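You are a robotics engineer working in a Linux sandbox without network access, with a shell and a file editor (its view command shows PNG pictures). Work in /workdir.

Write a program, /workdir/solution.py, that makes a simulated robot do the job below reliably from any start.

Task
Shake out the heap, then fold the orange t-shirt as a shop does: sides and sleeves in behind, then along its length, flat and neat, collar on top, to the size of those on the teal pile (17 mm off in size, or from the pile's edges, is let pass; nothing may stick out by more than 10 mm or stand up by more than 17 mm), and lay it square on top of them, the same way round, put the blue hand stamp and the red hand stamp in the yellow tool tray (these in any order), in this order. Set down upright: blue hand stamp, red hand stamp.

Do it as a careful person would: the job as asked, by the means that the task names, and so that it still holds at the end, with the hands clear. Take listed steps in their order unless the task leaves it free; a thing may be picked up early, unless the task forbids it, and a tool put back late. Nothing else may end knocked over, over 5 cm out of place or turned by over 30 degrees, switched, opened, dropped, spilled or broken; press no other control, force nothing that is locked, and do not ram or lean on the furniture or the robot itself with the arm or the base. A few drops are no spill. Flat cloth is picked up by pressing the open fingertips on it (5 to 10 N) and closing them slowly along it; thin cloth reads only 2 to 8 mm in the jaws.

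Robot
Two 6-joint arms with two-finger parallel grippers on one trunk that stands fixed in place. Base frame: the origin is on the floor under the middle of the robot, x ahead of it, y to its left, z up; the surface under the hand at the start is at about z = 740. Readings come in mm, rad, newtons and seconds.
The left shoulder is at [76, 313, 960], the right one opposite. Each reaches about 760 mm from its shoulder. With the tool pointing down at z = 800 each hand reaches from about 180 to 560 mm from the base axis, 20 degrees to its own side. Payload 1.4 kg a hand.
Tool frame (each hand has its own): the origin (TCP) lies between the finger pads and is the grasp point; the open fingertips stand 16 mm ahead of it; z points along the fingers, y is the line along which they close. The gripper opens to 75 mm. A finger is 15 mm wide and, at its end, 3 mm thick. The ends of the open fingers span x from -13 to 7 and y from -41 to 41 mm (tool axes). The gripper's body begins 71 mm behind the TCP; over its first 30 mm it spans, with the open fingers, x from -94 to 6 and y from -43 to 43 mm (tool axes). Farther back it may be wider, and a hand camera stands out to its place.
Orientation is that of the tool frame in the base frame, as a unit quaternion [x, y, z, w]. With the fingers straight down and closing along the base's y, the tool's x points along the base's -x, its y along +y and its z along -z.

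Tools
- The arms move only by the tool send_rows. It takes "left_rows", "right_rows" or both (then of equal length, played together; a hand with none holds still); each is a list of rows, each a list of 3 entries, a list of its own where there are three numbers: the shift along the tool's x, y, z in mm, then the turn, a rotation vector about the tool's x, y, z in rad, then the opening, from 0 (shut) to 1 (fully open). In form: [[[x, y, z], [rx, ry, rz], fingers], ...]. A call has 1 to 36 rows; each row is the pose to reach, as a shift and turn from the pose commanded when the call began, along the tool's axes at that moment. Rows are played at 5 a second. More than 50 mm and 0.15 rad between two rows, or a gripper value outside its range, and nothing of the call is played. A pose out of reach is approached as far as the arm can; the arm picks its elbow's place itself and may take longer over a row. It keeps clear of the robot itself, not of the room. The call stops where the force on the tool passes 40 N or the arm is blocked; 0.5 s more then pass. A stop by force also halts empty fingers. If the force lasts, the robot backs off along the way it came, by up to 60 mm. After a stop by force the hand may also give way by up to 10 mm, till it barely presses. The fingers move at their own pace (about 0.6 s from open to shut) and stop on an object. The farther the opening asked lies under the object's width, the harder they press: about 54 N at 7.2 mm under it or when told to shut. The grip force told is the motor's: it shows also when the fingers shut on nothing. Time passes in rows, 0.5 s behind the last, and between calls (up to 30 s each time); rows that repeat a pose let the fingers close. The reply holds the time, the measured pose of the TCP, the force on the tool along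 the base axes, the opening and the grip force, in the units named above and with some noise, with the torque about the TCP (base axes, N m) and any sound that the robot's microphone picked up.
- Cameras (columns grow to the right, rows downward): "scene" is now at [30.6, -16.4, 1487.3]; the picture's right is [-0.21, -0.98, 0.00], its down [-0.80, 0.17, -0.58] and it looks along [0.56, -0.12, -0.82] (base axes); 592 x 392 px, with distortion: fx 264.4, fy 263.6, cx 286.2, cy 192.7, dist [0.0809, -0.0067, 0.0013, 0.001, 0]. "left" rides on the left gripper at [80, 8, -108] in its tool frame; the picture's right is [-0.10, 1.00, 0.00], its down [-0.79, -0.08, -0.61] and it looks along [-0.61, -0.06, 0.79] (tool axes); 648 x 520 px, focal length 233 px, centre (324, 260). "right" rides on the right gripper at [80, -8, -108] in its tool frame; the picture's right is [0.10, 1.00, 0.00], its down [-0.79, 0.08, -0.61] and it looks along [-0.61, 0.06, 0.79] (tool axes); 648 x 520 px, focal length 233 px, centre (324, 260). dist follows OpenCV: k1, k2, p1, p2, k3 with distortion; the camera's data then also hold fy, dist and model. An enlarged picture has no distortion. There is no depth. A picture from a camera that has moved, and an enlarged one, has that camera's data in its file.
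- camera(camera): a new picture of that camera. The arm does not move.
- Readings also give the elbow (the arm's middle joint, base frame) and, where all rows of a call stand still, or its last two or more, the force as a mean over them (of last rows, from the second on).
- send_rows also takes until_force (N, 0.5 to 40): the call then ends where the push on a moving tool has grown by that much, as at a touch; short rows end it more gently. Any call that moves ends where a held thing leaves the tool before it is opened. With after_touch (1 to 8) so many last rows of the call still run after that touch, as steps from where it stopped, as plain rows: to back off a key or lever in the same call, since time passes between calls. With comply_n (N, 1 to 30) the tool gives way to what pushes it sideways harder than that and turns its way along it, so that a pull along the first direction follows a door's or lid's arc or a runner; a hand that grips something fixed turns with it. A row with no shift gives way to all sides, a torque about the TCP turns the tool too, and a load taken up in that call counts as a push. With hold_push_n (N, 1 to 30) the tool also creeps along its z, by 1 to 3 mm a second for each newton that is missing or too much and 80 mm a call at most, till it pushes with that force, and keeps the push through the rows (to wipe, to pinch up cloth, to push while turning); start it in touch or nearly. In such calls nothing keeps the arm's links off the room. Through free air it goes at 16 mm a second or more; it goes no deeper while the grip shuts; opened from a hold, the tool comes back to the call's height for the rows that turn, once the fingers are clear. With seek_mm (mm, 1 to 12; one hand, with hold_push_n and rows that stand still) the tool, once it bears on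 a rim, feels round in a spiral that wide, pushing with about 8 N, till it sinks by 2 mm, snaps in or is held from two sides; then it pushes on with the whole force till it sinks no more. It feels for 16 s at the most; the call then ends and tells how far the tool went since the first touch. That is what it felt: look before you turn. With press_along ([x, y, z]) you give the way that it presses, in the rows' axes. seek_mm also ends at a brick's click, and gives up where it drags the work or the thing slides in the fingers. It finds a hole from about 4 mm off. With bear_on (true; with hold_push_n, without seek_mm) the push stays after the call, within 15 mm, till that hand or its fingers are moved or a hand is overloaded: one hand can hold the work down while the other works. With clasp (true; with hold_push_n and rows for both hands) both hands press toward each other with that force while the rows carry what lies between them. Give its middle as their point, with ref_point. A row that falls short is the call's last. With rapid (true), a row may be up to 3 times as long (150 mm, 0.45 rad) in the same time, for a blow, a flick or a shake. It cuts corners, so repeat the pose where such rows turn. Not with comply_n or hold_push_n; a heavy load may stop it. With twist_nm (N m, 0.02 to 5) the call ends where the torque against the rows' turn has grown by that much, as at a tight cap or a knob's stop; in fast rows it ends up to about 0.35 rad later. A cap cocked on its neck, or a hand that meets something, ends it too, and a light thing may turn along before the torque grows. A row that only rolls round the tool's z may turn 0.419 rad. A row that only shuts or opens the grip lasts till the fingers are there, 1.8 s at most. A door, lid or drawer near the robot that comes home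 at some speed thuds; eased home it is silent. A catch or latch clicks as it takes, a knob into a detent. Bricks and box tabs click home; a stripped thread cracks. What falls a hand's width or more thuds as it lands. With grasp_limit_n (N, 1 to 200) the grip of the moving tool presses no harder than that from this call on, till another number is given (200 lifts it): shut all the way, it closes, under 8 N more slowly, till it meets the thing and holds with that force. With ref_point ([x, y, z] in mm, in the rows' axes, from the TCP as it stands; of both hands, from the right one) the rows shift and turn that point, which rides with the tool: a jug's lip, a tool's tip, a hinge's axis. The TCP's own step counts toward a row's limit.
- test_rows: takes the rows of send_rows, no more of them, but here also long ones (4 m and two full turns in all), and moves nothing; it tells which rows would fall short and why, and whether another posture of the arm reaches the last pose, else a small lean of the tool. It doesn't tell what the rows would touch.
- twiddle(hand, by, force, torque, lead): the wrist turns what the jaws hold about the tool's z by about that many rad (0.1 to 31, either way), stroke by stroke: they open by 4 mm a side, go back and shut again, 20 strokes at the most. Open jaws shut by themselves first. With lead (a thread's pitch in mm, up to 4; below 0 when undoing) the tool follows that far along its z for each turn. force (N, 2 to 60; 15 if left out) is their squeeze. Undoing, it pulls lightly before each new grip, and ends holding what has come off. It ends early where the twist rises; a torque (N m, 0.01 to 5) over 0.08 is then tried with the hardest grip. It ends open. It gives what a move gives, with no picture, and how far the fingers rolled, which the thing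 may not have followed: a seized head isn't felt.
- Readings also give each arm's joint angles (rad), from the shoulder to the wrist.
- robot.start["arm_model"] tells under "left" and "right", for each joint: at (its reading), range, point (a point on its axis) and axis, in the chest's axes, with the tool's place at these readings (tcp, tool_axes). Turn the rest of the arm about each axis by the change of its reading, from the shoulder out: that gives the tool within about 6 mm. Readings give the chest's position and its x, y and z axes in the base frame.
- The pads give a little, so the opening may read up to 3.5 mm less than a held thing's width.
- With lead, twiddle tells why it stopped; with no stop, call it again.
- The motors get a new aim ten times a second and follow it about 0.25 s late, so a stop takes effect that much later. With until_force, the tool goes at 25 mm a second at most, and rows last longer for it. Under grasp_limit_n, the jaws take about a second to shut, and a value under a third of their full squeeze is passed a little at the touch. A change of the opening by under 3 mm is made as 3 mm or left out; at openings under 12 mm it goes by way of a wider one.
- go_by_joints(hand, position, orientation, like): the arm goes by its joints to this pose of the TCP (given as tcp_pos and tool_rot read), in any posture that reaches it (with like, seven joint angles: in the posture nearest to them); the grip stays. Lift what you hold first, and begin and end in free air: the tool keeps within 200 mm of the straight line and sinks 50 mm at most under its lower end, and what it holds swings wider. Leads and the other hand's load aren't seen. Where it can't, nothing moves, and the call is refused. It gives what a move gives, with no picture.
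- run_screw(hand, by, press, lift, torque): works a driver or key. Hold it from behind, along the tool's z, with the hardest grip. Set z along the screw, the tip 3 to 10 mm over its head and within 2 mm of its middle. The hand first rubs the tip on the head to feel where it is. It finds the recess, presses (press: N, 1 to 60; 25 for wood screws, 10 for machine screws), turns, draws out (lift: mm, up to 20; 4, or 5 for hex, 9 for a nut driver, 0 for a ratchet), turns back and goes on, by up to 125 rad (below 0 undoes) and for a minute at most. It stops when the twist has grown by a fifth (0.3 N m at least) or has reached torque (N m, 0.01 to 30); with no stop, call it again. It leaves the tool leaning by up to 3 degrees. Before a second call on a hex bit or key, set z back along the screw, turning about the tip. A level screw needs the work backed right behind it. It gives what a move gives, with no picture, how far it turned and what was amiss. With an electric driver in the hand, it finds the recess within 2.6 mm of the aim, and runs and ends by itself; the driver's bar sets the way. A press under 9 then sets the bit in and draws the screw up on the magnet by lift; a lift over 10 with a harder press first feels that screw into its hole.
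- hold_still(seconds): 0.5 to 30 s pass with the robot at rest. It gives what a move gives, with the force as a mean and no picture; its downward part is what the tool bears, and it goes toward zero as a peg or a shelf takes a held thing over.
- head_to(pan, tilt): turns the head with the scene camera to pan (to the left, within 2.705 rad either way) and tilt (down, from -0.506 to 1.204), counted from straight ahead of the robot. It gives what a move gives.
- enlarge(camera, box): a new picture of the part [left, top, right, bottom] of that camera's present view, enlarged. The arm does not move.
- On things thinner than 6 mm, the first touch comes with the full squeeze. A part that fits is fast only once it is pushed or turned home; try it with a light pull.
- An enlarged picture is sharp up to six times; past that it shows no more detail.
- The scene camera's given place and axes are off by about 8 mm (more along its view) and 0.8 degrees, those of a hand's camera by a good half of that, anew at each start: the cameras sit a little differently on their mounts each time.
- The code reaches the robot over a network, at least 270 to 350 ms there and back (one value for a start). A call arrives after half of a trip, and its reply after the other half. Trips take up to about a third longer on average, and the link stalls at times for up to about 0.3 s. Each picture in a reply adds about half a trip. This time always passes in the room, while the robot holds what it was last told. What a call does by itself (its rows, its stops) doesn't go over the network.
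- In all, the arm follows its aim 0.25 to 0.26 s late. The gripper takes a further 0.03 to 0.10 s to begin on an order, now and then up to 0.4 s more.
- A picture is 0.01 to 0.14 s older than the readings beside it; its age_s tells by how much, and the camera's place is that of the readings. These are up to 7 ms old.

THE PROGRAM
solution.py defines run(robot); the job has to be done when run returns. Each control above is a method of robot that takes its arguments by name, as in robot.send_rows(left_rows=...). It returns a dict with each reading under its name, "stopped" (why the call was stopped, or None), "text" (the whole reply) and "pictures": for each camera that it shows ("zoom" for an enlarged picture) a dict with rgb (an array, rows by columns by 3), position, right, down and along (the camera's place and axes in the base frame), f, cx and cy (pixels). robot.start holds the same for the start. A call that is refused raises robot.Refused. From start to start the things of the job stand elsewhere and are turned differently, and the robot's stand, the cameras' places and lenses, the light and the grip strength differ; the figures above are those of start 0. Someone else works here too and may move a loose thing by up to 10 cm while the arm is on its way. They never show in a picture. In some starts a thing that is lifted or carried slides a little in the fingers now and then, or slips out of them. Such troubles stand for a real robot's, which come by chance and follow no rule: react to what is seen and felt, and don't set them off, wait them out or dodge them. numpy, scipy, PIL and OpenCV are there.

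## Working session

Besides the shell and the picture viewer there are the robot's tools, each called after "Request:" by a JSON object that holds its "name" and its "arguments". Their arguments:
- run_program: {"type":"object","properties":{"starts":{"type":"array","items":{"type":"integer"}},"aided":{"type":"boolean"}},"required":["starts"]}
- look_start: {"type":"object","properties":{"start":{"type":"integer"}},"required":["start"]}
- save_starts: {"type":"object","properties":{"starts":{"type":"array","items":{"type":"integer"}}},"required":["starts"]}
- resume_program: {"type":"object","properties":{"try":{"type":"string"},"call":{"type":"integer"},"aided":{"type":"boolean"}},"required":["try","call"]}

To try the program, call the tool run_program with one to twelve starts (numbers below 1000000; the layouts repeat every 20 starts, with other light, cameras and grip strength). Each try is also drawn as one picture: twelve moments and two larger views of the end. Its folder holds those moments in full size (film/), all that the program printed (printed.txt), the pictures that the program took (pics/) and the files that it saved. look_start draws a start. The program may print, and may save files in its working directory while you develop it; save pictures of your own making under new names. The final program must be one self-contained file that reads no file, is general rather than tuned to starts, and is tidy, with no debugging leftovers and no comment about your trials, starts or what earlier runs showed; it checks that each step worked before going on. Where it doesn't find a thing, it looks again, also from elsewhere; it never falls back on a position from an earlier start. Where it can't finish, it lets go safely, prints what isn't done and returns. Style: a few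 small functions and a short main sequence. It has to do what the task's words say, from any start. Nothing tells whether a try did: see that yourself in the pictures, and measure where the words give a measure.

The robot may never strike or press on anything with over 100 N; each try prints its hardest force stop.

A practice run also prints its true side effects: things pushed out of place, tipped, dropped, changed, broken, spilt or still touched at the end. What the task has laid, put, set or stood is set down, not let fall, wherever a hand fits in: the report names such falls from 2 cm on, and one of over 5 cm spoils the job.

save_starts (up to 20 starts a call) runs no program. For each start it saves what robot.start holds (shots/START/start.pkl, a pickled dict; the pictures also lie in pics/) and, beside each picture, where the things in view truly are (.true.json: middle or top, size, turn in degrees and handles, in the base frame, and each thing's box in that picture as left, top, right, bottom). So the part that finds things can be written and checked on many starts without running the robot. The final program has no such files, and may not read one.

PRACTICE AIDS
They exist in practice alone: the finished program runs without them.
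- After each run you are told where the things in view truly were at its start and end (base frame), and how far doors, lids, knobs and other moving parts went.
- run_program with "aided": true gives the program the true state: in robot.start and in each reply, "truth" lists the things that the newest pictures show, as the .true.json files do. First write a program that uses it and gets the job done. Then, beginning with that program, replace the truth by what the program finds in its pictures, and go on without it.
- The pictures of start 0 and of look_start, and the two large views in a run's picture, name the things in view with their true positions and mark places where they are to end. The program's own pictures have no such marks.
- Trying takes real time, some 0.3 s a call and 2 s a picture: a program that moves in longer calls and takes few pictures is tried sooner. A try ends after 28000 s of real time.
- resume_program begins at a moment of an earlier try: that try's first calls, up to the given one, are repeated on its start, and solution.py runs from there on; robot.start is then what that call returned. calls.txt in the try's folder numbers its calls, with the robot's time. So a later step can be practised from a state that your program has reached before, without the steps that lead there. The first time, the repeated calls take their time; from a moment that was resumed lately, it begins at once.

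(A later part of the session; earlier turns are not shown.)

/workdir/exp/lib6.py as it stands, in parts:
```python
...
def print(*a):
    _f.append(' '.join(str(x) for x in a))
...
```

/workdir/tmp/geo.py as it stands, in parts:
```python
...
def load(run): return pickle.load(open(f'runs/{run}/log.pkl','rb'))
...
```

```bash
cd /workdir && cat src/d_fold.py src/f_main.py src/dev.py exp/e6.py
```

```text
# ---------------------------------------------------------------- folding

def turn_over(rig, hand, end):
    """Carries the pinched edge over to the end, so that the cloth behind it rolls over, and lets go of it there."""
    spot, turn = rig.place(hand)[:2], rig.wish[hand]
    inward, rise = unit(end - spot), min(80, 0.5 * np.linalg.norm(end - spot))
    arc = [{hand: Goal(vec(spot + (end - spot) * (1 - np.cos(angle)) / 2,
                           743 + rise * np.sin(angle) + 12 * angle / np.pi + 8 * (angle < 1.6)),
                       leaning(-0.5 * inward * angle / np.pi) * turn), "step": 35} for angle in np.pi * np.arange(1, 7) / 6]
    rig.move(*arc, REST)
    note("turned", hand, spot, "to", end, "miss", rig.place(hand) - vec(end, 755))  #dbg
    check_hold(rig, [hand])
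    last = rig.goal(hand)
    rig.move({hand: Goal(gap=28)}, {hand: Goal(last + vec(20 * inward, 6)), "rows": 3},
             {hand: Goal(last + vec(20 * inward, 110), turn)}, {hand: parked(hand)})


def fold_sleeve(rig, frame, hand):
    """Turns one sleeve, and the side below it, over onto the back, along a line that slants in toward the hem."""
    side = SIDE[hand]
    out = side * frame.axes[1]
    pinch(rig, lambda view: {hand: (farthest(view.edge, frame.at(104, side * 220), unit(out - 0.25 * frame.axes[0]), 90) - 12 * out, out)})
    spot, normal = rig.place(hand)[:2], unit(out + 0.085 * frame.axes[0])
    note("sleeve", hand, frame.local(spot))  #dbg
    turn_over(rig, hand, spot - 2 * normal * ((spot - frame.at(94, side * 102)) @ normal))


def fold_corner(rig, frame, hand):
    """Turns a corner of the hem in, if it has not followed its sleeve."""
    side = SIDE[hand]
    out, near = side * frame.axes[1], frame.at(400, side * 130)
    view = look(rig, heights=AT_SHOULDERS.heights)
    hem = np.median(frame.span(view.edge, 0, vec(-20, 0, 20))[:, 1])
    note("corner", hand, frame.local(farthest(view.edge, near, out, 90)), hem); draw(view, "corner")  #dbg
    if side * frame.local(farthest(view.edge, near, out, 90))[1] > 116:
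        pinch(rig, lambda view: {hand: (farthest(view.edge, near, out, 90) - 11 * out, out)})
        turn_over(rig, hand, frame.at(hem - 12, side * (88 - np.linalg.norm(rig.place(hand)[:2] - frame.at(hem, side * 88)))))


def fold_sides(rig, frame):
    """Turns in both sleeves and sides; gives the strip's frame."""
    for hand in SIDE:
        fold_sleeve(rig, frame, hand)
        fold_corner(rig, frame, hand)
    view = look(rig, heights=AT_SHOULDERS.heights)
    frame = frame.fitted(view.edge, np.arange(60, 341, 20))
    sides = frame.span(view.edge, 1, np.arange(50, 391, 20))
    draw(view, "strip", [frame.at(0, 0), frame.at(436, 0)]); tell(); note("strip", frame.origin, frame.angle, "\n", sides.T.round(0)); zoom(rig, "z_strip", frame.at(220, 0), 250)  #dbg
    if np.abs(sides).max() > 125:
        raise Mishap("a side of the shirt did not stay folded in")
    return frame


def shoulder_turn(hand, angle, tip, lean=0.5):
    """Jaws that close along the shirt and lean in from its sides, so that the two hands have room."""
    yaw = angle - np.pi / 2 if hand == "left" else min(angle, 0.15) + np.pi / 2
    return down(yaw, lean * along(yaw) + tip * along(angle))


def at_shoulders(frame, u, z, tip, left_lean=0.5, **pace):
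    return {"left": Goal(frame.at(u, 75, z), shoulder_turn("left", frame.angle, tip, left_lean)),
            "right": Goal(frame.at(u, -75, z), shoulder_turn("right", frame.angle, tip)), **pace}


def smooth_and_leave(rig, sweep):
    """Opens the jaws a little, strokes the pinched ridge out along {hand: sweep} and parks the hands."""
    rig.move({hand: Goal(gap=26) for hand in SIDE}, {**{hand: Goal(rig.goal(hand) + vec(sweep[hand], 0)) for hand in SIDE}, "rows": 4},
             {hand: Goal(rig.goal(hand) + vec(1.1 * sweep[hand], 0) + (0, side * 26, 140)) for hand, side in SIDE.items()},
             {hand: parked(hand) for hand in SIDE})


def fold_length(rig, frame):
    """Lifts the strip by its shoulders, which draws the hem nearer, and lays the collar half over on the hem half.

    Gives the pack's frame and the place of the hem under it.
    """
    def shoulders(view):
        nonlocal frame
        frame = frame.fitted(view.edge, np.arange(60, 341, 20))
        return {hand: (frame.at(39, side * 72), -frame.axes[0]) for hand, side in SIDE.items()}

    pinch(rig, shoulders, AT_SHOULDERS, {hand: shoulder_turn(hand, frame.angle, AT_SHOULDERS.dip) for hand in SIDE})
    rig.move(*[at_shoulders(frame, *stage) for stage in ((45, 790, 0.1), (30, 870, 0.15, 0.7), (-25, 910, 0.1, 1.0))], REST)
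    check_hold(rig)
    view = look(rig, heights=AT_SHOULDERS.heights)
    hem = np.median(frame.span(view.edge, 0, np.arange(-30, 31, 15))[:, 1])
    drift = frame.span(view.edge, 1, hem - vec(30, 45, 60)).mean()
    draw(view, "raised", [frame.at(hem, drift)]); tell(); note("raised hem", hem, "drift", drift); zoom(rig, "z_raised", frame.at(130, 0), 200)  #dbg
    frame, end = frame.moved(0, 0, drift / hem), hem - 8
    end = hem + VARIANT["end"]  #dbg
    rig.move(at_shoulders(frame, -10, 900, 0.1))
    rig.move(*[at_shoulders(frame, *stage, step=140) for stage in ((end - 140, 900, 0), (end - 45, 840, -0.3), (end, 776, -0.55))],
             REST, rapid=True)
    check_hold(rig)
    note("fold end", end, [(frame.local(rig.place(hand)[:2]), round(rig.place(hand)[2])) for hand in SIDE]); zoom(rig, "z_over", frame.at(hem - 80, 0), 160)  #dbg
    smooth_and_leave(rig, dict.fromkeys(SIDE, 50 * frame.axes[0]))
    return frame.moved(end + 55, 0, np.pi), frame.at(hem, 0)


# ---------------------------------------------------------------- laying it on the pile

def find_pile(rig):
    """The frame of the pile's top shirt, whose collar points away from the robot."""
    view = look(rig, "teal", PILE_LAYERS, STOCK_AREA)
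    frame = Frame(view.middle + (PACK[0] / 2, 0), np.pi).fitted(view.edge, np.arange(50, 191, 10))
    frame = frame.moved(-7, 3, 0.015)       # the lower shirt shows at two of the top one's edges
    draw(view, "pile", [frame.at(0, 0), frame.at(229, 0)], [view.edge]); note("pile", frame.at(114.5, 0), frame.angle - np.pi, truth("teal") and (truth("teal")["centre"], truth("teal")["yaw"]))  #dbg
    return frame


def measure_pack(view, frame):
    """The frame of the folded shirt that lies about there, and its length and width."""
    frame = frame.fitted(view.edge, np.arange(70, 191, 10))
    length = np.median(frame.span(view.edge, 0, np.arange(-60, 61, 15))[:, 1])
    draw(view, "pack", [frame.at(0, 0), frame.at(length, 0)], [view.edge], k=1.5); note("pack", frame.origin, frame.angle, "length", length, frame.span(view.edge, 0, np.arange(-70, 71, 14)).T.round(0), "\n", frame.span(view.edge, 1, np.arange(40, 191, 15)).T.round(0))  #dbg
    return frame, length, np.median(np.diff(frame.span(view.edge, 1, np.arange(70, 191, 10))))


def holding_pack(frame, u, z, tip=0.0, **pace):
    """Both hands on the sides of the pack, whose collar points away from the robot."""
    angle = frame.angle - np.pi
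    return {**{hand: Goal(frame.at(u, -side * 73, z), down(angle, tip * along(angle) - 0.2 * side * leftward(along(angle))))
               for hand, side in SIDE.items()}, **pace}


def lift_pack(rig, frame, hem):
    """Pinches all layers just inside the hem and lifts the pack; gives its length and width and where it is held."""
    length = width = grip = None

    def sides(view):
        nonlocal frame, length, width, grip
        frame, length, width = measure_pack(view, frame)
        grip = np.clip(frame.local(hem)[0] + 22, 55, 105)
        note("grip", grip, "hem at", frame.local(hem))  #dbg
        left, right = np.median(frame.span(view.edge, 1, grip + vec(-10, 0, 10)), 0)
        return {"left": (frame.at(grip, left + 21), -frame.axes[1]), "right": (frame.at(grip, right - 21), frame.axes[1])}

    pinch(rig, sides, AT_PACK)
    rig.move(*[holding_pack(frame, u, z) for u, z in ((grip + 4, 790), (grip + 30, 850), (170, 915), (200, 970), (150, 1030))])
    check_hold(rig)
    return length, width, grip


def off_square(rig, pile, length, width):
    """How the pack lies off the pile, by its fold and its left side: along, across and turned."""
    view = look(rig, heights=(PILE_TOP + 5, PILE_TOP + 26), area=around(pile.at(PACK[0] / 2, 0), 180))
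    us, vs = np.arange(130, 191, 6), np.arange(-50, 51, 10)
    side, fold = pile.span(view.edge, 1, us)[:, 0], pile.span(view.edge, 0, vs)[:, 1]
    turned = (stats.theilslopes(side, us)[0] - 2 * stats.theilslopes(fold, vs)[0]) / 3
    draw(view, "land", [pile.at(u, v) for u in (0, 229) for v in (-94, 94)] + [rig.place(h) for h in SIDE], [view.edge], k=2); tell(); note("land:", np.median(fold) - (PACK[0] + length) / 2, np.median(side) + width / 2, "turned", turned, "side", side.round(0), "fold", fold.round(0), [(pile.local(rig.place(hand)[:2]), round(rig.place(hand)[2])) for hand in SIDE])  #dbg
    return np.median(fold) - (PACK[0] + length) / 2, np.median(side) + width / 2, turned


def lay_on_pile(rig, pile, length, width, grip):
    """Sets the fold down at the pile's near edge, lays the pack over till it lies square, and draws it taut into place."""
    hanging = length - grip
    path = [(PACK[0] + 8 - (hanging - 4) * np.sin(angle), PILE_TOP + 8 + hanging * np.cos(angle), tip)
            for angle, tip in ((0, -0.15), (0.45, 0.05), (0.95, 0.25), (1.5, 0.3))]
    frame = pile
    rig.move(holding_pack(frame, 140, 1030, step=35), holding_pack(frame, 215, path[0][1] + 60))
    for attempt in range(3):
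        rig.move(holding_pack(frame, path[0][0], path[0][1] + 25, path[0][2]), REST)
        rig.move(*[holding_pack(frame, *stage, step=25) for stage in path], REST)
        check_hold(rig)
        u, v, turned = off_square(rig, pile, length, width)
        if attempt == 2 or max(-u, abs(v), 120 * abs(turned)) < 7 + 2 * attempt:
            break
        rig.move(*[holding_pack(frame, *stage, step=30) for stage in path[-2::-1]])
        frame = frame.moved(max(0, 5 - u), -0.9 * v, -0.8 * np.clip(turned, -0.15, 0.15), 160)
    for _ in range(2):
        if u > 3:
            frame = frame.moved(-min(u, 20), -0.4 * v)
            rig.move(holding_pack(frame, *path[-1], rows=3), REST)
            u, v, _ = off_square(rig, pile, length, width)
    smooth_and_leave(rig, {hand: -24 * side * pile.axes[1] for hand, side in SIDE.items()})


def check_on_pile(rig, pile):
    view = look(rig, heights=(PILE_TOP + 5, PILE_TOP + 26), area=around(pile.at(PACK[0] / 2, 0), 180))
    points = pile.local(view.edge)
    draw(view, "final", [pile.at(u, v) for u in (0, 229) for v in (-94, 94)], [view.edge], k=2); tell(); note("final", points.min(0), points.max(0), pile.span(view.edge, 0, np.arange(-70, 71, 14)).T.round(0), "\n", pile.span(view.edge, 1, np.arange(40, 191, 15)).T.round(0)); zoom(rig, "z_final", pile.at(115, 0), 150, 790)  #dbg
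    if np.abs(vec(points.min(0), points.max(0)) - (0, -PACK[1] / 2, PACK[0], PACK[1] / 2)).max() > 40:
        raise Mishap("the shirt does not lie square on the pile")

# ---------------------------------------------------------------- the job

def fold_and_stack(rig, lane):
    frame = shake_out(rig, lane)
    keep(frame=frame)  #dbg
    frame = fold_sides(rig, frame)
    keep(frame=frame); EXTRA(rig, "strip", frame)  #dbg
    frame, hem = fold_length(rig, frame)
    pile = find_pile(rig)
    keep(frame=frame, pile=pile, hem=hem); zoom(rig, "z_pack", frame.at(115, 0), 150); tell(); EXTRA(rig, "pack", frame)  #dbg
    lay_on_pile(rig, pile, *lift_pack(rig, frame, hem))
    check_on_pile(rig, pile)
    EXTRA(rig, "final", pile)  #dbg


def do_shirt(rig):
    """Does the shirt; after a mishap it is put down, taken up anew and shaken out again."""
    pile = find_pile(rig)
    lane = lane_beside(pile)
    y = lane.at(104, 0)[1]
    keep(pile=pile, lane=lane)  #dbg
    for attempt in range(5):
        try:
            try:
                if look(rig, area=WHOLE_TABLE).middle[1] > y + 170:
                    raise Mishap("the shirt lies outside the lane")
                pinch(rig, sleeve_tips if attempt else heap_ends)
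            except Mishap:
                fetch(rig, y, pile)
                pinch(rig, heap_ends)
            return fold_and_stack(rig, lane)
        except Mishap as mishap:
            print("Starting the shirt again:", mishap)
            put_down(rig, y)
    raise Mishap("the shirt is not folded and on the pile")


def do_stamp(rig, colour, other, u):
    for _ in range(3):
        try:
            return put_stamp(rig, colour, other, u)
        except Mishap as mishap:
            print("Starting the stamp again:", mishap)
            let_go(rig, ["left"])
    raise Mishap(f"the {colour} stamp does not stand in the tray")


def run(robot):
    rig = Rig(robot)
    calibrate(rig)
    note("VARIANT", VARIANT, truth("teal") and layout())  #dbg
    for step, *arguments in ((do_shirt,), (do_stamp, "red", "blue", 18), (do_stamp, "blue", "red", -42)):
        try:
            step(rig, *arguments)
        except Mishap as mishap:
            print("Not done:", mishap)


# ======== development aids
import time as _time, pickle as _pickle, traceback as _tb
np.set_printoptions(precision=1, suppress=True, linewidth=220)
CAP = globals().get('CAP', [1e9]); VARIANT = globals().get('VARIANT', {}); EXTRA = globals().get('EXTRA', lambda *a: None)
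_lines, _log, _truth, _rigs, _keep = [], [], {}, {}, {}
def layout():
    c = truth('teal')['centre'][:2]; P = [(311,330),(318,314),(322,345),(325,346),(316,239),(337,397),(323,333),(321,343),(321,344),(313,332),(330,329),(311,311),(323,328),(322,321),(326,373),(328,289),(319,312),(334,369),(324,314),(319,343)]
    return int(np.argmin(np.linalg.norm(np.array(P) - c, axis=1)))
def ticket(batch):
    import os
    for i in range(99):
        try: os.mkdir(f'/tmp/ticket_{batch}_{i}'); note('TICKET', i, os.getcwd()); return i
        except FileExistsError: pass
def keep(**frames): _keep.update({k: (f.origin, f.angle) if isinstance(f, Frame) else f for k, f in frames.items()})
def resumed(robot, folder, n):
    saved = _pickle.load(open(f'/workdir/runs/{folder}/rig.pkl', 'rb')); rig = Rig(robot); state, kept = _pickle.loads(saved[n]); robot.n = n
    vars(rig).update(state); rig.aim = {h: Goal(*g) for h, g in rig.aim.items()}; rig.scene = saved['scene']; _keep.update(kept)
    return rig, {k: Frame(*v) if isinstance(v, tuple) else v for k, v in kept.items()}
def zoom(rig, name, spot, reach=90, z=750):
    cv2.imwrite(f'{len(_log):03d}_{name}.png', head_picture(rig, around(spot, reach), (z, z + 20))['rgb'][..., ::-1])
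def note(*a): _lines.append('      ' + ' '.join(f'{x:.2f}' if isinstance(x, (float, np.floating)) else str(x).replace('array', '') for x in a))
print = lambda *a: _lines.append('PRINT ' + ' '.join(map(str, a)))
def show(rig, hands):
    o = rig.state
    _rigs[rig.robot.n] = _pickle.dumps(({k: {h: tuple(g) for h, g in v.items()} if k == 'aim' else v for k, v in vars(rig).items() if k not in ('robot', 'state', 'scene')}, _keep))
    if hasattr(rig, 'scene'): _rigs['scene'] = rig.scene
    for h in hands:
        _lines.append(f"        {h[0]} goal {rig.goal(h).round(0)} z {rig.aim[h].turn.apply([0,0,1]).round(1)} err {rig.reading(h)[0]-rig.aim[h].place} F {np.array(o.get(h+'_mean force', o[h+'_wrist_force']))} gap {o[h+'_finger_gap']}")
def truth(word='orange'):
    t = [t for k, t in _truth.items() if word in k]
    return t[0] if t else None
def tell():
    t = truth()
    if t: note('truth', str(t['own_corners']).replace('.0', ''), 'neck', t['neck'], 'open', t['lies_open'], 'top', t['top_z'], 'rect', str(t['corners']).replace('.0', ''))
def draw(m, name, pts=(), lines=(), k=1.0):
    rgb = cv2.remap(m.picture['rgb'], m.pixel, None, cv2.INTER_LINEAR); rgb[~m.seen] //= 2
    im = cv2.resize(rgb[::-1, ::-1, ::-1], None, fx=k, fy=k, interpolation=cv2.INTER_CUBIC); H, W = rgb.shape[:2]
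    def px(q): i, j = (np.asarray(q)[:2] - m.origin) / m.CELL; return (int((W - 0.5 - j) * k), int((H - 0.5 - i) * k))
    for l in lines: cv2.polylines(im, [np.array([px(q) for q in l])], False, (255, 255, 0), 1)
    for q in pts: cv2.circle(im, px(q), 2, (255, 0, 0), -1)
    cv2.imwrite(f'{len(_log):03d}_{name}.png', im)
class _Logged:
    def __init__(s, robot): s.robot, s.start, s.Refused, s.n = robot, robot.start, robot.Refused, 0; s.keep(s.start)
    def keep(s, o):
        seen = {}
        for t in o.get('truth') or []: seen.setdefault(t['name'], t)
        _truth.update(seen)
    def __getattr__(s, name):
        def call(**k):
            t = _time.time(); o = getattr(s.robot, name)(**k); s.keep(o); _log.append((name, o))
            if name not in ('camera', 'enlarge'):
                s.n += 1
                _lines.append(f'[{len(_log)}|{s.n}] {name} {"push " if "hold_push_n" in k else ""}real {_time.time()-t:.0f}s t={o.get("time")} ' + str([l[:200] for l in o['text'].split('\n') if not l.startswith(('left_', 'right_', 'time', 'chest', 'head pan', 'right joints', 'left joints', 'taken', 'stops so'))] or ''))
                open('log.txt', 'w').write('\n'.join(_lines) + '\n')
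                if o.get('time', 0) > CAP[0]: CAP[0] = 1e9; raise TimeoutError('cap')
            return o
        return call
_run = globals().get('experiment') or run
def run(robot):
    try: _run(_Logged(robot))
    except Exception: _lines.append(_tb.format_exc())
    finally:
        open('log.txt', 'w').write('\n'.join(_lines) + '\n'); _pickle.dump(_rigs, open('rig.pkl', 'wb')); _pickle.dump([('start', robot.start)] + _log, open('log.pkl', 'wb'))
CAP = [450]; VARIANT = {}; main = run
def shot(rig, hand, name, box=None):
    p = rig.call('enlarge', camera=hand, box=box)['pictures']['zoom'] if box else hand_picture(rig, hand)
    cv2.imwrite(f'{len(_log):03d}_{name}.png', p['rgb'][..., ::-1])
def side_view(rig, centre, z, name, back=150):
    """right hand's camera, level, from the right"""
    rig.offset['right'][2] = 0
    yaw = min(np.pi / 2, bearing(outward('right', centre)) + 0.9)
    p = vec(centre - back * along(yaw), z)
    rig.move({'right': Goal(p + (0, -40, 110), down(yaw, 0.6 * along(yaw)), OPEN)}, {'right': Goal(p, down(yaw, 0.95 * along(yaw)))}, REST)
    shot(rig, 'right', name, [150, 150, 500, 360])
    t = truth(); note('TOP', name, t and t['top_z'])
    rig.move({'right': Goal(p + (0, -40, 130), down(yaw, 0.6 * along(yaw)))}, {'right': parked('right')})
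def EXTRA(rig, stage, frame):
    with contextlib.suppress(Mishap):
        if stage == 'pack': side_view(rig, frame.at(115, 0), 785, 'side_pack')
        if stage == 'final':
            side_view(rig, frame.at(115, 0), 815, 'side_final')
            rig.move({'left': Goal(frame.at(60, 0, 930), down(frame.angle - np.pi, -0.15 * along(frame.angle - np.pi)), OPEN)}, REST)
            shot(rig, 'left', 'peek', [174, 30, 474, 300]); park(rig, ['left'])
def experiment(robot):
    k = ticket(56); VARIANT.update(end=(-12, 0)[k % 2])
    main(robot)
```

```bash
cd /workdir && cat src/e_stamps.py; cat exp/rhead.py exp/r3.py; cat build.py
```

```text
# ---------------------------------------------------------------- the stamps

CROSSWISE = 1.6     # the roll at which the hand reaches farthest and its camera stays high


def stamp_turn(spot, lean, roll):
    out = outward("left", spot)
    return down(bearing(out) + roll, lean * out)


def lean_for(spots, roll):
    """How far the left hand has to lean to reach stamps at all these spots."""
    turns = [reachable("left", vec(spot, KNOB + 20), stamp_turn(spot, 0, roll), 0.06) for spot in spots]
    return max(np.arccos(min(1, -turn.apply([0, 0, 1])[2])) for turn in turns)


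def on_knob(spot, grip, above=0.0):
    """The left hand, with its grip's lean and roll, so far above the knob of a stamp that stands at the spot."""
    turn = stamp_turn(spot, *grip)
    return Goal(vec(spot, KNOB + above) + turn.apply([0, 0, TIP[2]]), turn)


def come_down(rig, goal, lag, start=24):
    """Brings the left hand to the goal from straight above, so that it lags alike each time; gives that lag."""
    rig.move({"left": goal._replace(place=goal.place + lag + (0, 0, start)), "step": 30}, {"left": Goal(goal.place + lag), "step": 9}, REST)
    return np.clip(rig.goal("left") - rig.place("left"), -13, 13)


def see_stamp(rig, colour, near):
    """Where the hand camera sees the stamp, and the points of other things that stand round it."""
    close = Map(hand_picture(rig, "left"), around(near, 150), HANDLE)
    handle = close.thing(colour)
    if close.area(handle) < 100:
        raise Mishap(f"the {colour} stamp is not under the hand")
    others = np.any([close.mask(other) for other in COLOURS if other not in (colour, "orange")], 0) & close.seen
    others = ndimage.binary_opening(others & ~ndimage.binary_dilation(handle, iterations=4), np.ones((4, 4)))
    draw(close, "stamp", [close.xy[handle].mean(0), rig.place("left")], k=2); note("stamp", colour, near, close.xy[handle].mean(0) - near, close.area(handle), "hand", rig.place("left"), (truth(colour) or {}).get("centre"))  #dbg
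    return close.xy[handle].mean(0), close.xy[others]


def free_roll(spot, others):
    """A roll, best crosswise to the arm, at which the open fingers come down round the stamp clear of other things."""
    def crowding(roll):
        u, v = Frame(spot, bearing(outward("left", spot)) + roll).local(others).T
        return (np.hypot(u, np.maximum(np.abs(v) - 30, 0)) < 15).sum() + 8 * abs(roll - CROSSWISE)

    return min(CROSSWISE - 0.4 * np.arange(8), key=crowding)


def take_stamp(rig, colour, spot, target):
    """Follows the stamp with the hand camera, feels for its height and grips its knob; gives its place and the grip."""
    rig.offset["left"][:], roll, lag = 0, CROSSWISE, np.zeros(3)
    rig.catch_up("left")
    rig.move({"left": on_knob(spot, (lean_for([spot, target], roll), roll), 130)._replace(gap=60)})
    for _ in range(4):
        grip = lean_for([spot, target], roll), roll
        lag = come_down(rig, on_knob(spot, grip, 48), lag)
        last, (spot, others) = spot, see_stamp(rig, colour, spot)
        roll = min(roll, free_roll(spot, others))
        if np.linalg.norm(spot - last) < 15 and roll == grip[1]:
            break
    beside = vec((on_knob(spot, grip).place + lag)[:2], MAT + 2 + 30 * abs(stamp_turn(spot, *grip).apply([0, 1, 0])[2]))
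    rig.move({"left": Goal(beside + (0, 0, 60))}, {"left": Goal(beside + (0, 0, 12)), "step": 16},
             {"left": Goal(beside + pressing("left", beside, stamp_turn(spot, *grip), 5)), "step": 5}, REST)
    rig.offset["left"][2] = np.clip(rig.reading("left")[0][2] - beside[2], -14, 14)
    note("felt", rig.offset["left"][2], "grip", grip)  #dbg
    for slack in (4, 5, 6, 8):
        lag = 0.25 * lag + 0.75 * come_down(rig, on_knob(spot, grip), lag)
        spot = see_stamp(rig, colour, spot)[0]
        note("closing", on_knob(spot, grip).place - rig.place("left"))  #dbg
        if np.abs(on_knob(spot, grip).place - rig.place("left")).max() < slack:
            break
    else:
        raise Mishap(f"the hand does not get round the {colour} stamp")
    rig.move({"left": Goal(gap=34)}, {"left": Goal(gap=0)}, {"rows": 2})
    note("gripped", rig.gap("left"))  #dbg
    if not 12 < rig.gap("left") < 26:
        raise Mishap(f"the hand did not close on the {colour} stamp")
    return spot, grip


def fit_tray(picture, near):
    """The frame, with u along its length, in which the tray's outline best covers the yellow at its foot and rim."""
    foot, rim = (Map(picture, around(near, 240), z) for z in (MAT, TRAY_RIM))
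    vote = ((2 * (foot.thing("yellow") & rim.thing("yellow")) - 1) * (foot.seen & rim.seen)).astype(np.float32)
    cells, best = (np.moveaxis(np.indices((145, 145)), 0, -1) - 72) * Map.CELL, (0, None)
    for angle in np.arange(-1.5, 1.6, 0.06):
        inside = (np.abs(Frame(0, angle).local(cells)) < np.divide(TRAY, 2) - 3).all(-1)
        _, score, _, (column, row) = cv2.minMaxLoc(cv2.matchTemplate(vote, inside.astype(np.float32), cv2.TM_CCORR))
        best = max(best, (score / inside.sum(), Frame(rim.xy[row + 72, column + 72], angle)), key=lambda found: found[0])
    note("tray", best[1] and (best[1].origin, best[1].angle), "score", best[0], (truth("tool tray") or {}).get("centre"))  #dbg
    if best[0] < 0.08:
        raise Mishap("the tray is not where it was seen")
    return best[1]


def find_tray(rig):
    view = look(rig, "yellow", (MAT, TRAY_RIM), STOCK_AREA)
    return fit_tray(view.picture, view.middle)


def find_stamp(rig, colour):
    return look(rig, colour, (HANDLE,), STOCK_AREA, 150).middle


def carry_stamp(rig, grip, spot, above):
    """Lifts the held stamp so far above the mat and carries it over the spot."""
    high = on_knob(spot, grip, above).place + np.clip(rig.goal("left") - rig.place("left"), -13, 13) * (1, 1, 0)
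    rig.move({"left": Goal(vec(rig.goal("left")[:2], high[2] + 8)), "rows": 3}, REST)
    high[2] += np.clip(rig.goal("left") - rig.place("left"), -13, 13)[2]
    rig.move({"left": Goal(high, stamp_turn(spot, *grip)), "step": 30}, REST)
    if rig.gap("left") < 8:
        raise Mishap("the stamp slipped from the fingers")


def stand_stamp(rig, grip, spot, standing, height):
    """Lowers the held stamp from that height till it stands at the spot, opens the hand and parks it."""
    lag = come_down(rig, on_knob(spot, grip, standing + 14), rig.goal("left") - rig.place("left"), height - 14)
    come_down(rig, on_knob(spot, grip, standing - 4), lag * (0.7, 0.7, 1), 16)
    note("stood at", rig.place("left") - on_knob(spot, grip, standing).place)  #dbg
    rig.move({"left": Goal(gap=44)}, {"rows": 2}, rig.shifted(vec(0, 0, 70), ["left"], rows=3),
             rig.shifted(vec(0, 0, 150), ["left"]), {"left": parked("left")})


def in_tray(tray, spot):
    return (np.abs(tray.local(spot)) < np.divide(TRAY, 2) - 10).all()


def put_stamp(rig, colour, other, u):
    """Stands one stamp in the tray, at u along it, carrying it higher where the other one is in the way."""
    target, neighbour = find_tray(rig).at(u, 0), find_stamp(rig, other)
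    spot, grip = take_stamp(rig, colour, find_stamp(rig, colour), target)
    held = rig.place("left")[2] - on_knob(spot, grip).place[2]
    height = 56 if np.linalg.norm(np.linspace(spot, target, 30) - neighbour, axis=1).min() < 38 else 38
    standing = held + TRAY_FLOOR - MAT
    try:
        for _ in range(3):
            carry_stamp(rig, grip, target, standing + height)
            last, target = target, fit_tray(hand_picture(rig, "left"), target).at(u, 0)
            if np.linalg.norm(target - last) < 20:
                break
        stand_stamp(rig, grip, target, standing, height)
    except Mishap:
        if "left" in holding(rig):
            carry_stamp(rig, grip, spot, held + height)
            stand_stamp(rig, grip, spot, held, height)
        raise
    note("stamp now", find_tray(rig).local(find_stamp(rig, colour)))  #dbg
    if not in_tray(find_tray(rig), find_stamp(rig, colour)):
        raise Mishap(f"the {colour} stamp does not stand in the tray")


FOLDER, KEY = '056_start72', 58
def shot(rig, hand, name, box=None):
    p = rig.call('enlarge', camera=hand, box=box)['pictures']['zoom'] if box else hand_picture(rig, hand)
    cv2.imwrite(f'{len(_log):03d}_{name}.png', p['rgb'][..., ::-1])
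def side_view(rig, centre, z, name, back=150):
    rig.offset['right'][2] = 0
    yaw = min(np.pi / 2, bearing(outward('right', centre)) + 0.9)
    p = vec(centre - back * along(yaw), z)
    rig.move({'right': Goal(p + (0, -40, 110), down(yaw, 0.6 * along(yaw)), OPEN)}, {'right': Goal(p, down(yaw, 0.95 * along(yaw)))}, REST)
    shot(rig, 'right', name, [150, 150, 500, 360])
    t = truth(); note('TOP', name, t and t['top_z'])
    rig.move({'right': Goal(p + (0, -40, 130), down(yaw, 0.6 * along(yaw)))}, {'right': parked('right')})
def state(rig, pile, name):
    zoom(rig, name, pile.at(115, 0), 190, 830)
    t, p = truth(), truth('teal')
    true = Frame(vec(p['centre'][:2]) - 114.5 * along(np.radians(p['yaw']) - np.pi / 2), np.radians(p['yaw']) - np.pi / 2)
    note(name, 'hands', [(pile.local(rig.place(h)[:2]).round(), round(rig.place(h)[2])) for h in SIDE], 'rect', [(true.local(vec(c[:2])).round(), int(c[2])) for c in t['corners']], 'centre', true.local(vec(t['centre'][:2])).round(), t['centre'][2], 'neck', true.local(vec(t['neck'][:2])).round(), t['neck'][2], 'top', t['top_z'])
FOLDER, KEY = '056_start72', 58
def shot(rig, hand, name, box=None):
    p = rig.call('enlarge', camera=hand, box=box)['pictures']['zoom'] if box else hand_picture(rig, hand)
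    cv2.imwrite(f'{len(_log):03d}_{name}.png', p['rgb'][..., ::-1])
def side_view(rig, centre, z, name, back=150):
    rig.offset['right'][2] = 0
    yaw = min(np.pi / 2, bearing(outward('right', centre)) + 0.9)
    p = vec(centre - back * along(yaw), z)
    rig.move({'right': Goal(p + (0, -40, 110), down(yaw, 0.6 * along(yaw)), OPEN)}, {'right': Goal(p, down(yaw, 0.95 * along(yaw)))}, REST)
    shot(rig, 'right', name, [150, 150, 500, 360])
    t = truth(); note('TOP', name, t and t['top_z'])
    rig.move({'right': Goal(p + (0, -40, 130), down(yaw, 0.6 * along(yaw)))}, {'right': parked('right')})
def state(rig, pile, name):
    zoom(rig, name, pile.at(115, 0), 190, 830)
    t, p = truth(), truth('teal')
    true = Frame(vec(p['centre'][:2]) - 114.5 * along(np.radians(p['yaw']) - np.pi / 2), np.radians(p['yaw']) - np.pi / 2)
    note(name, 'hands', [(pile.local(rig.place(h)[:2]).round(), round(rig.place(h)[2])) for h in SIDE], 'rect', [(true.local(vec(c[:2])).round(), int(c[2])) for c in t['corners']], 'centre', true.local(vec(t['centre'][:2])).round(), t['centre'][2], 'neck', true.local(vec(t['neck'][:2])).round(), t['neck'][2], 'top', t['top_z'])
def holding_pack(frame, u, z, roll=0.75, v=68, **pace):
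    angle = frame.angle - np.pi
    return {**{hand: Goal(frame.at(u, -side * v, z), down(angle, -roll * side * leftward(along(angle)))) for hand, side in SIDE.items()}, **pace}
def lift_pack(rig, frame, hem):
    length = width = grip = None
    def sides(view):
        nonlocal frame, length, width, grip
        frame, length, width = measure_pack(view, frame)
        grip = np.clip(frame.local(hem)[0] + 22, 55, 105)
        left, right = np.median(frame.span(view.edge, 1, grip + vec(-10, 0, 10)), 0)
        return {"left": (frame.at(grip, left + 21), -frame.axes[1]), "right": (frame.at(grip, right - 21), frame.axes[1])}
    pinch(rig, sides, AT_PACK)
    zoom(rig, 'hang0', frame.at(100, 0), 130, 760)
    rig.move(*[holding_pack(frame, u, z, roll) for u, z, roll in ((grip + 4, 790, 0.3), (grip + 30, 850, 0.4), (150, 915, 0.5), (150, 1030, 0.5))])
    check_hold(rig)
    return length, width, grip
def experiment(robot):
    rig, k = resumed(robot, FOLDER, KEY)
    pile = frame = k['pile']
    length, width, grip = lift_pack(rig, k['frame'], k['hem'])
    rig.move(holding_pack(frame, 140, 1030, step=35), holding_pack(frame, 225, 1000, step=35), REST); state(rig, pile, 'hang')
    rig.move(*[holding_pack(frame, grip + u, z, step=25) for u, z in ((115, 915), (75, 872), (45, 842), (18, 812))], REST)
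    state(rig, pile, 'lay')
    u, v, turned = off_square(rig, pile, length, width)
    frame = frame.moved(-max(u, 0), -v)
    rig.move(holding_pack(frame, grip + 18, 808, rows=3), REST); state(rig, pile, 'drag')
    off_square(rig, pile, length, width)
    back = {hand: rig.aim[hand].turn.apply([0, 0, -1]) for hand in SIDE}
    rig.move({hand: Goal(rig.goal(hand) + (0, 0, 6), gap=36) for hand in SIDE}, REST); state(rig, pile, 'drag')
    rig.move({**{hand: Goal(rig.goal(hand) + 55 * back[hand] * (1, 1, 0.3)) for hand in SIDE}, 'rows': 5},
             {hand: Goal(rig.goal(hand) + 90 * back[hand] + (0, 0, 60)) for hand in SIDE}, {hand: parked(hand) for hand in SIDE})
    state(rig, pile, 'end')
    side_view(rig, pile.at(115, 0), 815, 'side_final')
    check_on_pile(rig, pile)
"""build.py [final] [extra files]: joins src/?_*.py into solution.py"""
import sys,glob
a=sys.argv[1:]; s=''.join(open(f).read() for f in sorted(glob.glob('/workdir/src/?_*.py')))
if a[:1]==['final']: s=''.join(l for l in s.splitlines(True) if not l.rstrip().endswith('#dbg')).rstrip()+'\n'
else: s+='\n'.join(open(f).read() for f in a)+open('/workdir/src/dev.py').read()
open('/workdir/solution.py','w').write(s); compile(s,'solution.py','exec')
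```

```bash
cd /workdir && cat tmp/k4.py; cat tmp/ev2.py; cat tmp/lg.sh; cat tmp/fin.py; cat tmp/dry6.py | head -60
```

```text
import sys,re,glob,pickle,os; sys.path.insert(0,'tmp')
from sol import *
from sheet import sheet
np.set_printoptions(precision=0,suppress=True,linewidth=200)
num=r'(-?\d+\.?\d*)'
class Fake(Rig):
    def __init__(s): pass
    def call(s,name,**k): return s.reply
cases=[]
for d in sorted(glob.glob('runs/05[56]_start*')):
    L=pickle.load(open(d+'/log.pkl','rb')); S=pickle.load(open(d+'/rig.pkl','rb'))
    regs=sorted(glob.glob(d+'/*_reg[lr].png')); pins=[int(os.path.basename(f)[:3]) for f in sorted(glob.glob(d+'/*_pinch.png'))]
    key=None;k=0;usual={'left':[],'right':[]};pend=[]
    for l in open(d+'/log.txt'):
        m=re.match(r'\[(\d+)\|(\d+)\] send',l)
        if m: key=int(m[2])
        m=re.match(r' +register (\w+) \[ *'+num+' +'+num+r' *\] differ '+num+r' offset \[ *'+num+' +'+num+' +'+num+r' *\] hand off spot \[ *'+num+' +'+num,l)
        if m:
            n=int(os.path.basename(regs[k])[:3]);k+=1; h=m[1]; v=[float(x) for x in m.groups()[1:]]
            rig=Fake(); vars(rig).update(pickle.loads(S[key])[0]); rig.scene=S['scene']; rig.offset[h]=vec(v[3:6]); rig.reply=L[n][1]
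            rig.state=rig.reply if 'left_tcp_pos' in rig.reply else L[n-1][1]
            spot=rig.place(h)[:2]-v[0:2]-vec(v[6:8]); pic=hand_picture(rig,h)
            p=max(q for q in pins if q<n); rig.reply=L[p][1]
            hp=head_picture(rig,WORK_AREA); view=Map(hp,around(spot,100),CLOTH+(5 if rig.gap(h)>50 else 0)); 
            close=Map(pic,around(spot,92),CLOTH); b=24; cells=close.xy[b:-b,b:-b]
            sight=rig.reading(h)[1].apply(unit(TIP-CAMERA))
            c=dict(run=d[5:],n=n,h=h,spot=spot,old=vec(v[0:2]),od=v[2],off=vec(v[3:5]),usual=np.median(usual[h],0) if usual[h] else None,sight=sight,
                   cloth=close.mask('orange'),seen=close.seen,T=view.sample(view.thing('orange'),cells),cells=cells.astype(np.float32),
                   S=np.max([view.sample(view.thing('orange'),cells+z*sight[:2]/sight[2]) for z in range(0,25,3)],0),rgb=cv2.remap(pic['rgb'],close.pixel,None,1),hand=rig.place(h)[:2],caught=None)
            cases.append(c); pend.append(c)
        m=re.match(r' +pinched (\w+) .*gap '+num+r' offset \[ *'+num+' +'+num+' +'+num+r' *\] view '+num,l)
        if m:
            for c in pend:
                if c['h']==m[1]: c['caught']=float(m[2])>1.2; c['final']=vec(float(m[3]),float(m[4]))
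            if any(c['h']==m[1] for c in pend) and float(m[2])>1.2 and float(m[6])>0.55: usual[m[1]].append((float(m[3]),float(m[4])))
            pend=[c for c in pend if c['h']!=m[1]]
        if 'Mishap' in l: pend=[]
pickle.dump(cases,open('tmp/regs.pkl','wb')); print(len(cases))
import glob,re,sys
for d in sorted(glob.glob(f'/workdir/runs/{sys.argv[1]}_start*'),key=lambda d:int(d.split('start')[-1])):
    t=0;n=0; out=[]
    for l in open(d+'/log.txt'):
        m=re.match(r'\[(\d+)\|\d+\].* t=([\d.]+)',l)
        if m:
            n=int(m[1]); t=float(m[2])
            if 'stopped in' in l: out.append(f'STOP@{n}'+('(left tool)' if 'left the tool' in l else '(force)'))
            if 'out of reach' in l: out.append(f'OOR@{n}('+re.search(r'(\w+) hand out',l)[1][0]+' '+re.search(r'\(row \d+: (.*?);',l)[1][-12:]+' '+re.search(r'short by ([\d.]+)',l)[1]+')')
            continue
        w=l.split()
        if not w: continue
        if w[0]=='PRINT': out.append(f'\n    !!{t:.0f}s@{n} '+' '.join(w[1:])[:80]+'\n    ')
        elif w[0]=='pinched': out.append(w[1][0]+w[w.index('gap')+1][:-1])
        elif w[0]=='hem': out.append('H'+w[2][:4])
        elif w[0]=='VARIANT': out.append(' '.join(w[1:]))
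        elif w[0]=='flat': out.append(f'FLAT@{n}/{t:.0f}s('+' '.join(x.split('.')[0] for x in w[w.index('width')+1:] if x[-1].isdigit() )+')')
        elif w[0] in('strip','pack','final','land:','catch','stood','gripped'): out.append(w[0].upper()+f'@{n}')
        elif w[0]=='TOP': out.append(w[1]+' '+w[2])
        elif w[0]=='corner': out.append('c'+w[1][0]+re.search(r'(-?[\d.]+) *\]',l)[1].split('.')[0])
        elif w[0]=='Traceback': out.append('TB')
        elif 'Error' in w[0]: out.append(l.strip()[:80])
    print(d[-3:],' '.join(out))
#!/bin/bash
# compact log: lg.sh RUN [from call] [to call]
awk -v a=${2:-0} -v b=${3:-999} '/^\[[0-9]+\|/{n=substr($1,2)+0} n>=a && n<=b' /workdir/runs/$1/log.txt | sed -e 's/ send_rows//; s/real [0-9]*s //; s/  */ /g; s/\[ /[/g; s/\. / /g; s/\.\]/]/g; s/ rect .*//; s/ z \[[^]]*\]//; s/, /,/g' | awk '{ if ($0 ~ /^\[/) printf "\n%s", $0; else printf " |%s", $0 }' | cut -c1-${4:-420}
"""fin.py RUNPREFIX: true end state per try (aided runs)"""
import sys,glob,pickle,numpy as np
np.set_printoptions(precision=0,suppress=True,linewidth=200)
def loc(t,p,key='centre'):
    a=np.radians(t['yaw']+90); R=np.array([[np.cos(a),np.sin(a)],[-np.sin(a),np.cos(a)]]); return R@(np.array(p[:2])-t[key][:2])
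for d in sorted(glob.glob(f'/workdir/runs/{sys.argv[1]}_start*'),key=lambda d:int(d.split('start')[-1])):
    L=pickle.load(open(d+'/log.pkl','rb')); T={}; T0={}
    for n,o in L:
        s={}
        for t in o.get('truth') or []: s.setdefault(t['name'],t)
        T.update(s)
        for k in s: T0.setdefault(k,s[k])
    o=T.get('orange t-shirt'); p=T.get('folded teal t-shirt'); tr=T.get('tray'); out=d.split('/')[-1]
    if o and p and np.linalg.norm(loc(p,o['centre']))<120: out+=f" shirt {[loc(p,c).round().astype(int).tolist() for c in o['corners']]} neck {loc(p,o['neck'])} z {o['centre'][2]:.0f}/{o['top_z']:.0f}"
    for c in ('blue','red'):
        s=T.get(c+' hand stamp')
        if s and tr: out+=f" {c} {loc(tr,s['centre'],'top')} z{s['centre'][2]:.0f} t{s['tilt']}"
    for k in ('tray','folded teal t-shirt'):
        if k in T:
            m=np.array(T[k].get('centre',T[k].get('top')))-T0[k].get('centre',T0[k].get('top'))
            if np.abs(m).max()>2: out+=f' {k[-4:]} moved {m}'
    print(out)
"""kinematic check of the paths with made-up views"""
import sys; sys.path.insert(0,'/workdir/tmp'); sys.path.insert(0,'/workdir')
from dry2 import *
import cv2
def shape_view(poly,z=744):
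    m=S.Map.__new__(S.Map); area=(100,900,-450,600); m.origin=S.vec(area[0],area[2]); m.z=z
    m.xy=np.stack(np.meshgrid(np.arange(*area[:2],1.5),np.arange(*area[2:],1.5),indexing='ij'),-1)
    mask=np.zeros(m.xy.shape[:2],np.uint8); cv2.fillPoly(mask,[((np.array(poly)-m.origin)/1.5)[:,::-1].astype(np.int32)],1)
    m.shape=mask>0; m.edge=m.outline(m.shape); m.middle=m.xy[m.shape].mean(0); return m
half=[(12,0),(0,50),(29,92),(104,240),(191,207),(179,164),(436,164)]
flat=half+[(u,-v) for u,v in half[::-1]]
strip=[(0,92),(436,92),(436,-92),(0,-92)]
packp=[(0,92),(228,92),(228,-92),(0,-92)]
S.zoom=lambda *a,**k:None; S.draw=lambda *a,**k:None; S.tell=lambda:None
S.shift_seen=lambda *a,**k:(np.zeros(2),0.0); S.hand_picture=lambda *a:None; S.show=lambda *a:None
S.pressing=lambda *a:np.zeros(3); S.white_print=lambda v:np.zeros((5,5),bool); S.VARIANT.update(end=-6); S.shot=lambda *a:None; S.truth=lambda *a:None
for n,py in ((0,330),(4,239),(15,289),(5,397)):
    f=Fake(n); rig=S.Rig(f); S.park(rig); print('=== start',n)
    pile=S.Frame(S.vec(320+114,py),np.pi); lane=S.lane_beside(pile); y=lane.at(104,0)[1]-15
    def step(name,fn):
        c=f.calls; t=f.t; r=fn()
        if '-v' in sys.argv or n==0: print('   ^',name,'calls',c+1,f.calls,'t',round(f.t-t))
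        return r
    def views(*polys):
        v=[shape_view(p) for p in polys]; S.look=lambda *a,**k: v.pop(0) if len(v)>1 else v[0]
    heap=[(412,-203),(360,-154),(250,-250),(238,-307),(320,-340)]; f.thick=1.8
    for poly in (heap,[pile.at(*p) for p in packp]):
        views(poly); step('fetch',lambda:S.fetch(rig,y+15,pile))
    views(heap)
    step('heap',lambda:S.pinch(rig,S.heap_ends)); step('hang',lambda:S.lay_down(rig,y,S.hang(rig,400,y,1170,340,460)))
    views([(250,0),(578,10),(585,-220),(280,-220)])
    step('turn',lambda:S.turn_round(rig)); step('hang',lambda:S.lay_down(rig,y,S.hang(rig,400,y,1170,340,460))); S.let_go(rig)
    S.find_hem=lambda v:(S.vec(560,y+150),S.vec(560,y-150),S.vec(1,0))
    views([lane.at(*p) for p in flat])
    fr=step('lay',lambda:S.lay_flat(rig,lane))
    views(*[[lane.at(*p) for p in flat]]*6,[lane.at(*p) for p in strip])
    fr=step('sides',lambda:S.fold_sides(rig,fr))
    views([lane.at(*p) for p in strip],[lane.at(*p) for p in [(0,92),(280,92),(280,-92),(0,-92)]]); f.thick=4
    pk,hem=step('length',lambda:S.fold_length(rig,fr))
    views([pk.at(*p) for p in packp]); f.thick=7
    step('side',lambda:S.EXTRA(rig,'pack',pk))
    L=step('lift',lambda:S.lift_pack(rig,pk,hem))
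    views([pile.at(u-12,v) for u,v in packp],[pile.at(u+8,v) for u,v in packp],[pile.at(*p) for p in packp])
    step('pile',lambda:S.lay_on_pile(rig,pile,*L))
    S.hand_picture=lambda *a:{'rgb':np.zeros((4,4,3),np.uint8)}
    step('peek',lambda:S.EXTRA(rig,'final',pile))
    f.thick=18
    for sp,u,oth in (((620,230),18,np.zeros((0,2))),((527,240),-42,np.zeros((0,2))),((556,274),-42,np.array([(x,y) for x in range(490,660,2) for y in range(296,330,2)])),((640,270),18,np.array([(x,y) for x in range(490,690,2) for y in range(292,330,2)]))):
        tray=S.Frame(S.vec(610,350),0); S.fit_tray=lambda *a:tray; S.see_stamp=lambda r,c,near:(near,oth)
        S.find_tray=lambda r:tray; st=[S.vec(560,200),S.vec(sp)]; S.find_stamp=lambda r,c:st.pop(0) if st else tray.at(u,0)
        step(f'stamp {sp}',lambda:S.put_stamp(rig,'red','blue',u))
```

```bash
cd /workdir && cat > tmp/k5.py <<'EOF'
import sys,pickle; sys.path.insert(0,'tmp')
import numpy as np, cv2
np.set_printoptions(precision=0,suppress=True,linewidth=200)
C=pickle.load(open('tmp/regs.pkl','rb'))
def match(c,shadow=0.3,pri=(0.03,0.1,0.2),spread=28,reach=36):
    cells,spot=c['cells'],c['spot']; b=24
    w=np.exp(-((cells-spot)**2).sum(-1)/(2*spread**2)).astype(np.float32)
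    w=w*np.where((c['S']>0.5)&(c['T']<0.5),shadow,1).astype(np.float32)
    known=c['seen'].astype(np.float32)
    agree=cv2.matchTemplate((2*c['cloth'].astype(np.float32)-1)*known,((2*c['T']-1)*w).astype(np.float32),cv2.TM_CCORR)
    total=cv2.matchTemplate(known,w,cv2.TM_CCORR)
    differ=np.where(total>0.3*w.sum(),0.5-0.5*agree/np.maximum(total,1),1)
    shifts=(np.moveaxis(np.indices(differ.shape),0,-1)-b)*1.5
    steep=-c['sight'][2]
    if c['usual'] is None: centre=-c['off']*0; k=pri[0]
    else: centre=c['usual']-c['off']; k=pri[1] if steep>0.55 else pri[2]
    best=np.unravel_index((differ+k*((shifts-centre)**2).sum(-1)/reach**2).argmin(),differ.shape)
    return shifts[best],differ[best]
for name,kw in (('old',dict(shadow=1,pri=(0.03,0,0))),('shadow',dict(shadow=0.3,pri=(0.03,0.03,0.03))),('prior',dict(shadow=1)),('both',dict()),('strong',dict(pri=(0.03,0.2,0.5)))):
    st,gr=[],[]
    for c in C:
        if c['usual'] is None: continue
        s,d=match(c,**kw); dev=np.linalg.norm(c['off']+s-c['usual'])
        (st if -c['sight'][2]>0.55 else gr).append((dev,d,np.linalg.norm(s-c['old'])))
    st,gr=np.array(st),np.array(gr)
    print(name,'steep',len(st),np.percentile(st[:,0],[50,90,99]),'chg',np.percentile(st[:,2],[50,90,99]),'d>.25',(st[:,1]>.25).sum(),'graz',len(gr),np.percentile(gr[:,0],[50,90,99]),'chg',np.percentile(gr[:,2],[50,90,99]),(gr[:,1]>.25).sum())
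for c in C:
    if (c['run'],) and any(c['run']==r and abs(c['n']-n)<7 for r,n in (('056_start65',110),('056_start79',100),('056_start75',93),('056_start61',40),('056_start64',42))):
        s,d=match(c); s2,d2=match(c,pri=(0.03,0.2,0.5))
        print(c['run'],c['n'],c['h'][0],'steep %.2f'%-c['sight'][2],'usual',c['usual'],'off',c['off'],'old->',c['off']+c['old'],'%.2f'%c['od'],'new->',c['off']+s,'%.2f'%d,'strong',c['off']+s2,'%.2f'%d2,c['caught'])
EOF
python3 tmp/k5.py
```

```text
old steep 428 [  8.  26. 204.] chg [0. 2. 5.] d>.25 8 graz 170 [ 14.  50. 175.] chg [ 0.  6. 44.] 5
shadow steep 428 [  8.  23. 198.] chg [ 2.  3. 70.] d>.25 10 graz 170 [11. 29. 99.] chg [ 2. 31. 79.] 6
prior steep 428 [  7.  23. 196.] chg [ 0.  2. 69.] d>.25 14 graz 170 [ 9. 24. 99.] chg [ 3. 36. 78.] 10
both steep 428 [  7.  20. 196.] chg [ 2.  6. 69.] d>.25 14 graz 170 [ 9. 23. 99.] chg [ 4. 38. 79.] 8
strong steep 428 [  6.  18. 195.] chg [ 2. 12. 68.] d>.25 14 graz 170 [ 7. 15. 99.] chg [ 7. 39. 79.] 10
056_start61 35 l steep 0.35 usual None off [-12. -13.] old-> [-6.  2.] 0.08 new-> [-18.  -7.] 0.07 strong [-18.  -7.] 0.07 True
056_start61 37 l steep 0.34 usual None off [-6.  2.] old-> [-15.  -4.] 0.12 new-> [-16.  -6.] 0.08 strong [-16.  -6.] 0.08 True
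056_start61 40 r steep 0.26 usual [-24. -12.] off [-24. -12.] old-> [-27. -46.] 0.12 new-> [-30. -38.] 0.21 strong [-32. -28.] 0.29 None
056_start61 42 r steep 0.25 usual [-24. -12.] off [-27. -46.] old-> [-46. -18.] 0.31 new-> [-45. -18.] 0.25 strong [-39. -18.] 0.31 None
056_start64 37 l steep 0.36 usual None off [-10.  -8.] old-> [-4.  8.] 0.01 new-> [-5.  7.] 0.01 strong [-5.  7.] 0.01 True
056_start64 39 l steep 0.37 usual None off [-4.  8.] old-> [-10.   2.] 0.06 new-> [-10.   2.] 0.05 strong [-10.   2.] 0.05 True
056_start64 42 r steep 0.25 usual [-4. 16.] off [-4. 16.] old-> [-3. 46.] 0.20 new-> [-4. 15.] 0.10 strong [-4. 15.] 0.10 False
056_start64 44 r steep 0.25 usual [-4. 16.] off [-3. 46.] old-> [-39.  60.] 0.14 new-> [-8. 21.] 0.11 strong [-6. 18.] 0.12 False
056_start64 46 r steep 0.25 usual [-4. 16.] off [-28.  56.] old-> [ 5. 92.] 0.13 new-> [-4. 20.] 0.09 strong [-4. 20.] 0.09 False
056_start65 110 r steep 0.31 usual [17.  3.] off [21. -5.] old-> [ 57. -41.] 0.20 new-> [17. -7.] 0.13 strong [17. -7.] 0.13 False
056_start65 112 r steep 0.30 usual [17.  3.] off [ 57. -41.] old-> [80. -5.] 0.08 new-> [21. -8.] 0.10 strong [21. -7.] 0.11 False
056_start65 114 r steep 0.21 usual [17.  3.] off [ 73. -16.] old-> [103.  20.] 0.05 new-> [37. -4.] 0.12 strong [37. -3.] 0.13 False
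056_start75 93 l steep 0.19 usual [ 6. -2.] off [ 6. -2.] old-> [ 42. -29.] 0.14 new-> [11. -5.] 0.12 strong [ 9. -5.] 0.12 False
056_start75 95 l steep 0.20 usual [ 6. -2.] off [ 42. -29.] old-> [ 29. -20.] 0.11 new-> [ 8. -5.] 0.07 strong [ 6. -5.] 0.07 False
056_start75 97 l steep 0.18 usual [ 6. -2.] off [ 33. -23.] old-> [ 30. -20.] 0.09 new-> [ 9. -6.] 0.06 strong [ 7. -5.] 0.07 False
056_start79 100 l steep 0.31 usual [-12. -23.] off [-22. -26.] old-> [ 14. -17.] 0.15 new-> [-24. -22.] 0.15 strong [-19. -20.] 0.17 False
056_start79 102 l steep 0.28 usual [-12. -23.] off [ 14. -17.] old-> [ -4. -16.] 0.09 new-> [ -7. -17.] 0.05 strong [ -7. -17.] 0.05 False
056_start79 104 l steep 0.33 usual [-12. -23.] off [  1. -16.] old-> [30. -1.] 0.17 new-> [-11. -19.] 0.10 strong [-11. -19.] 0.10 False
```

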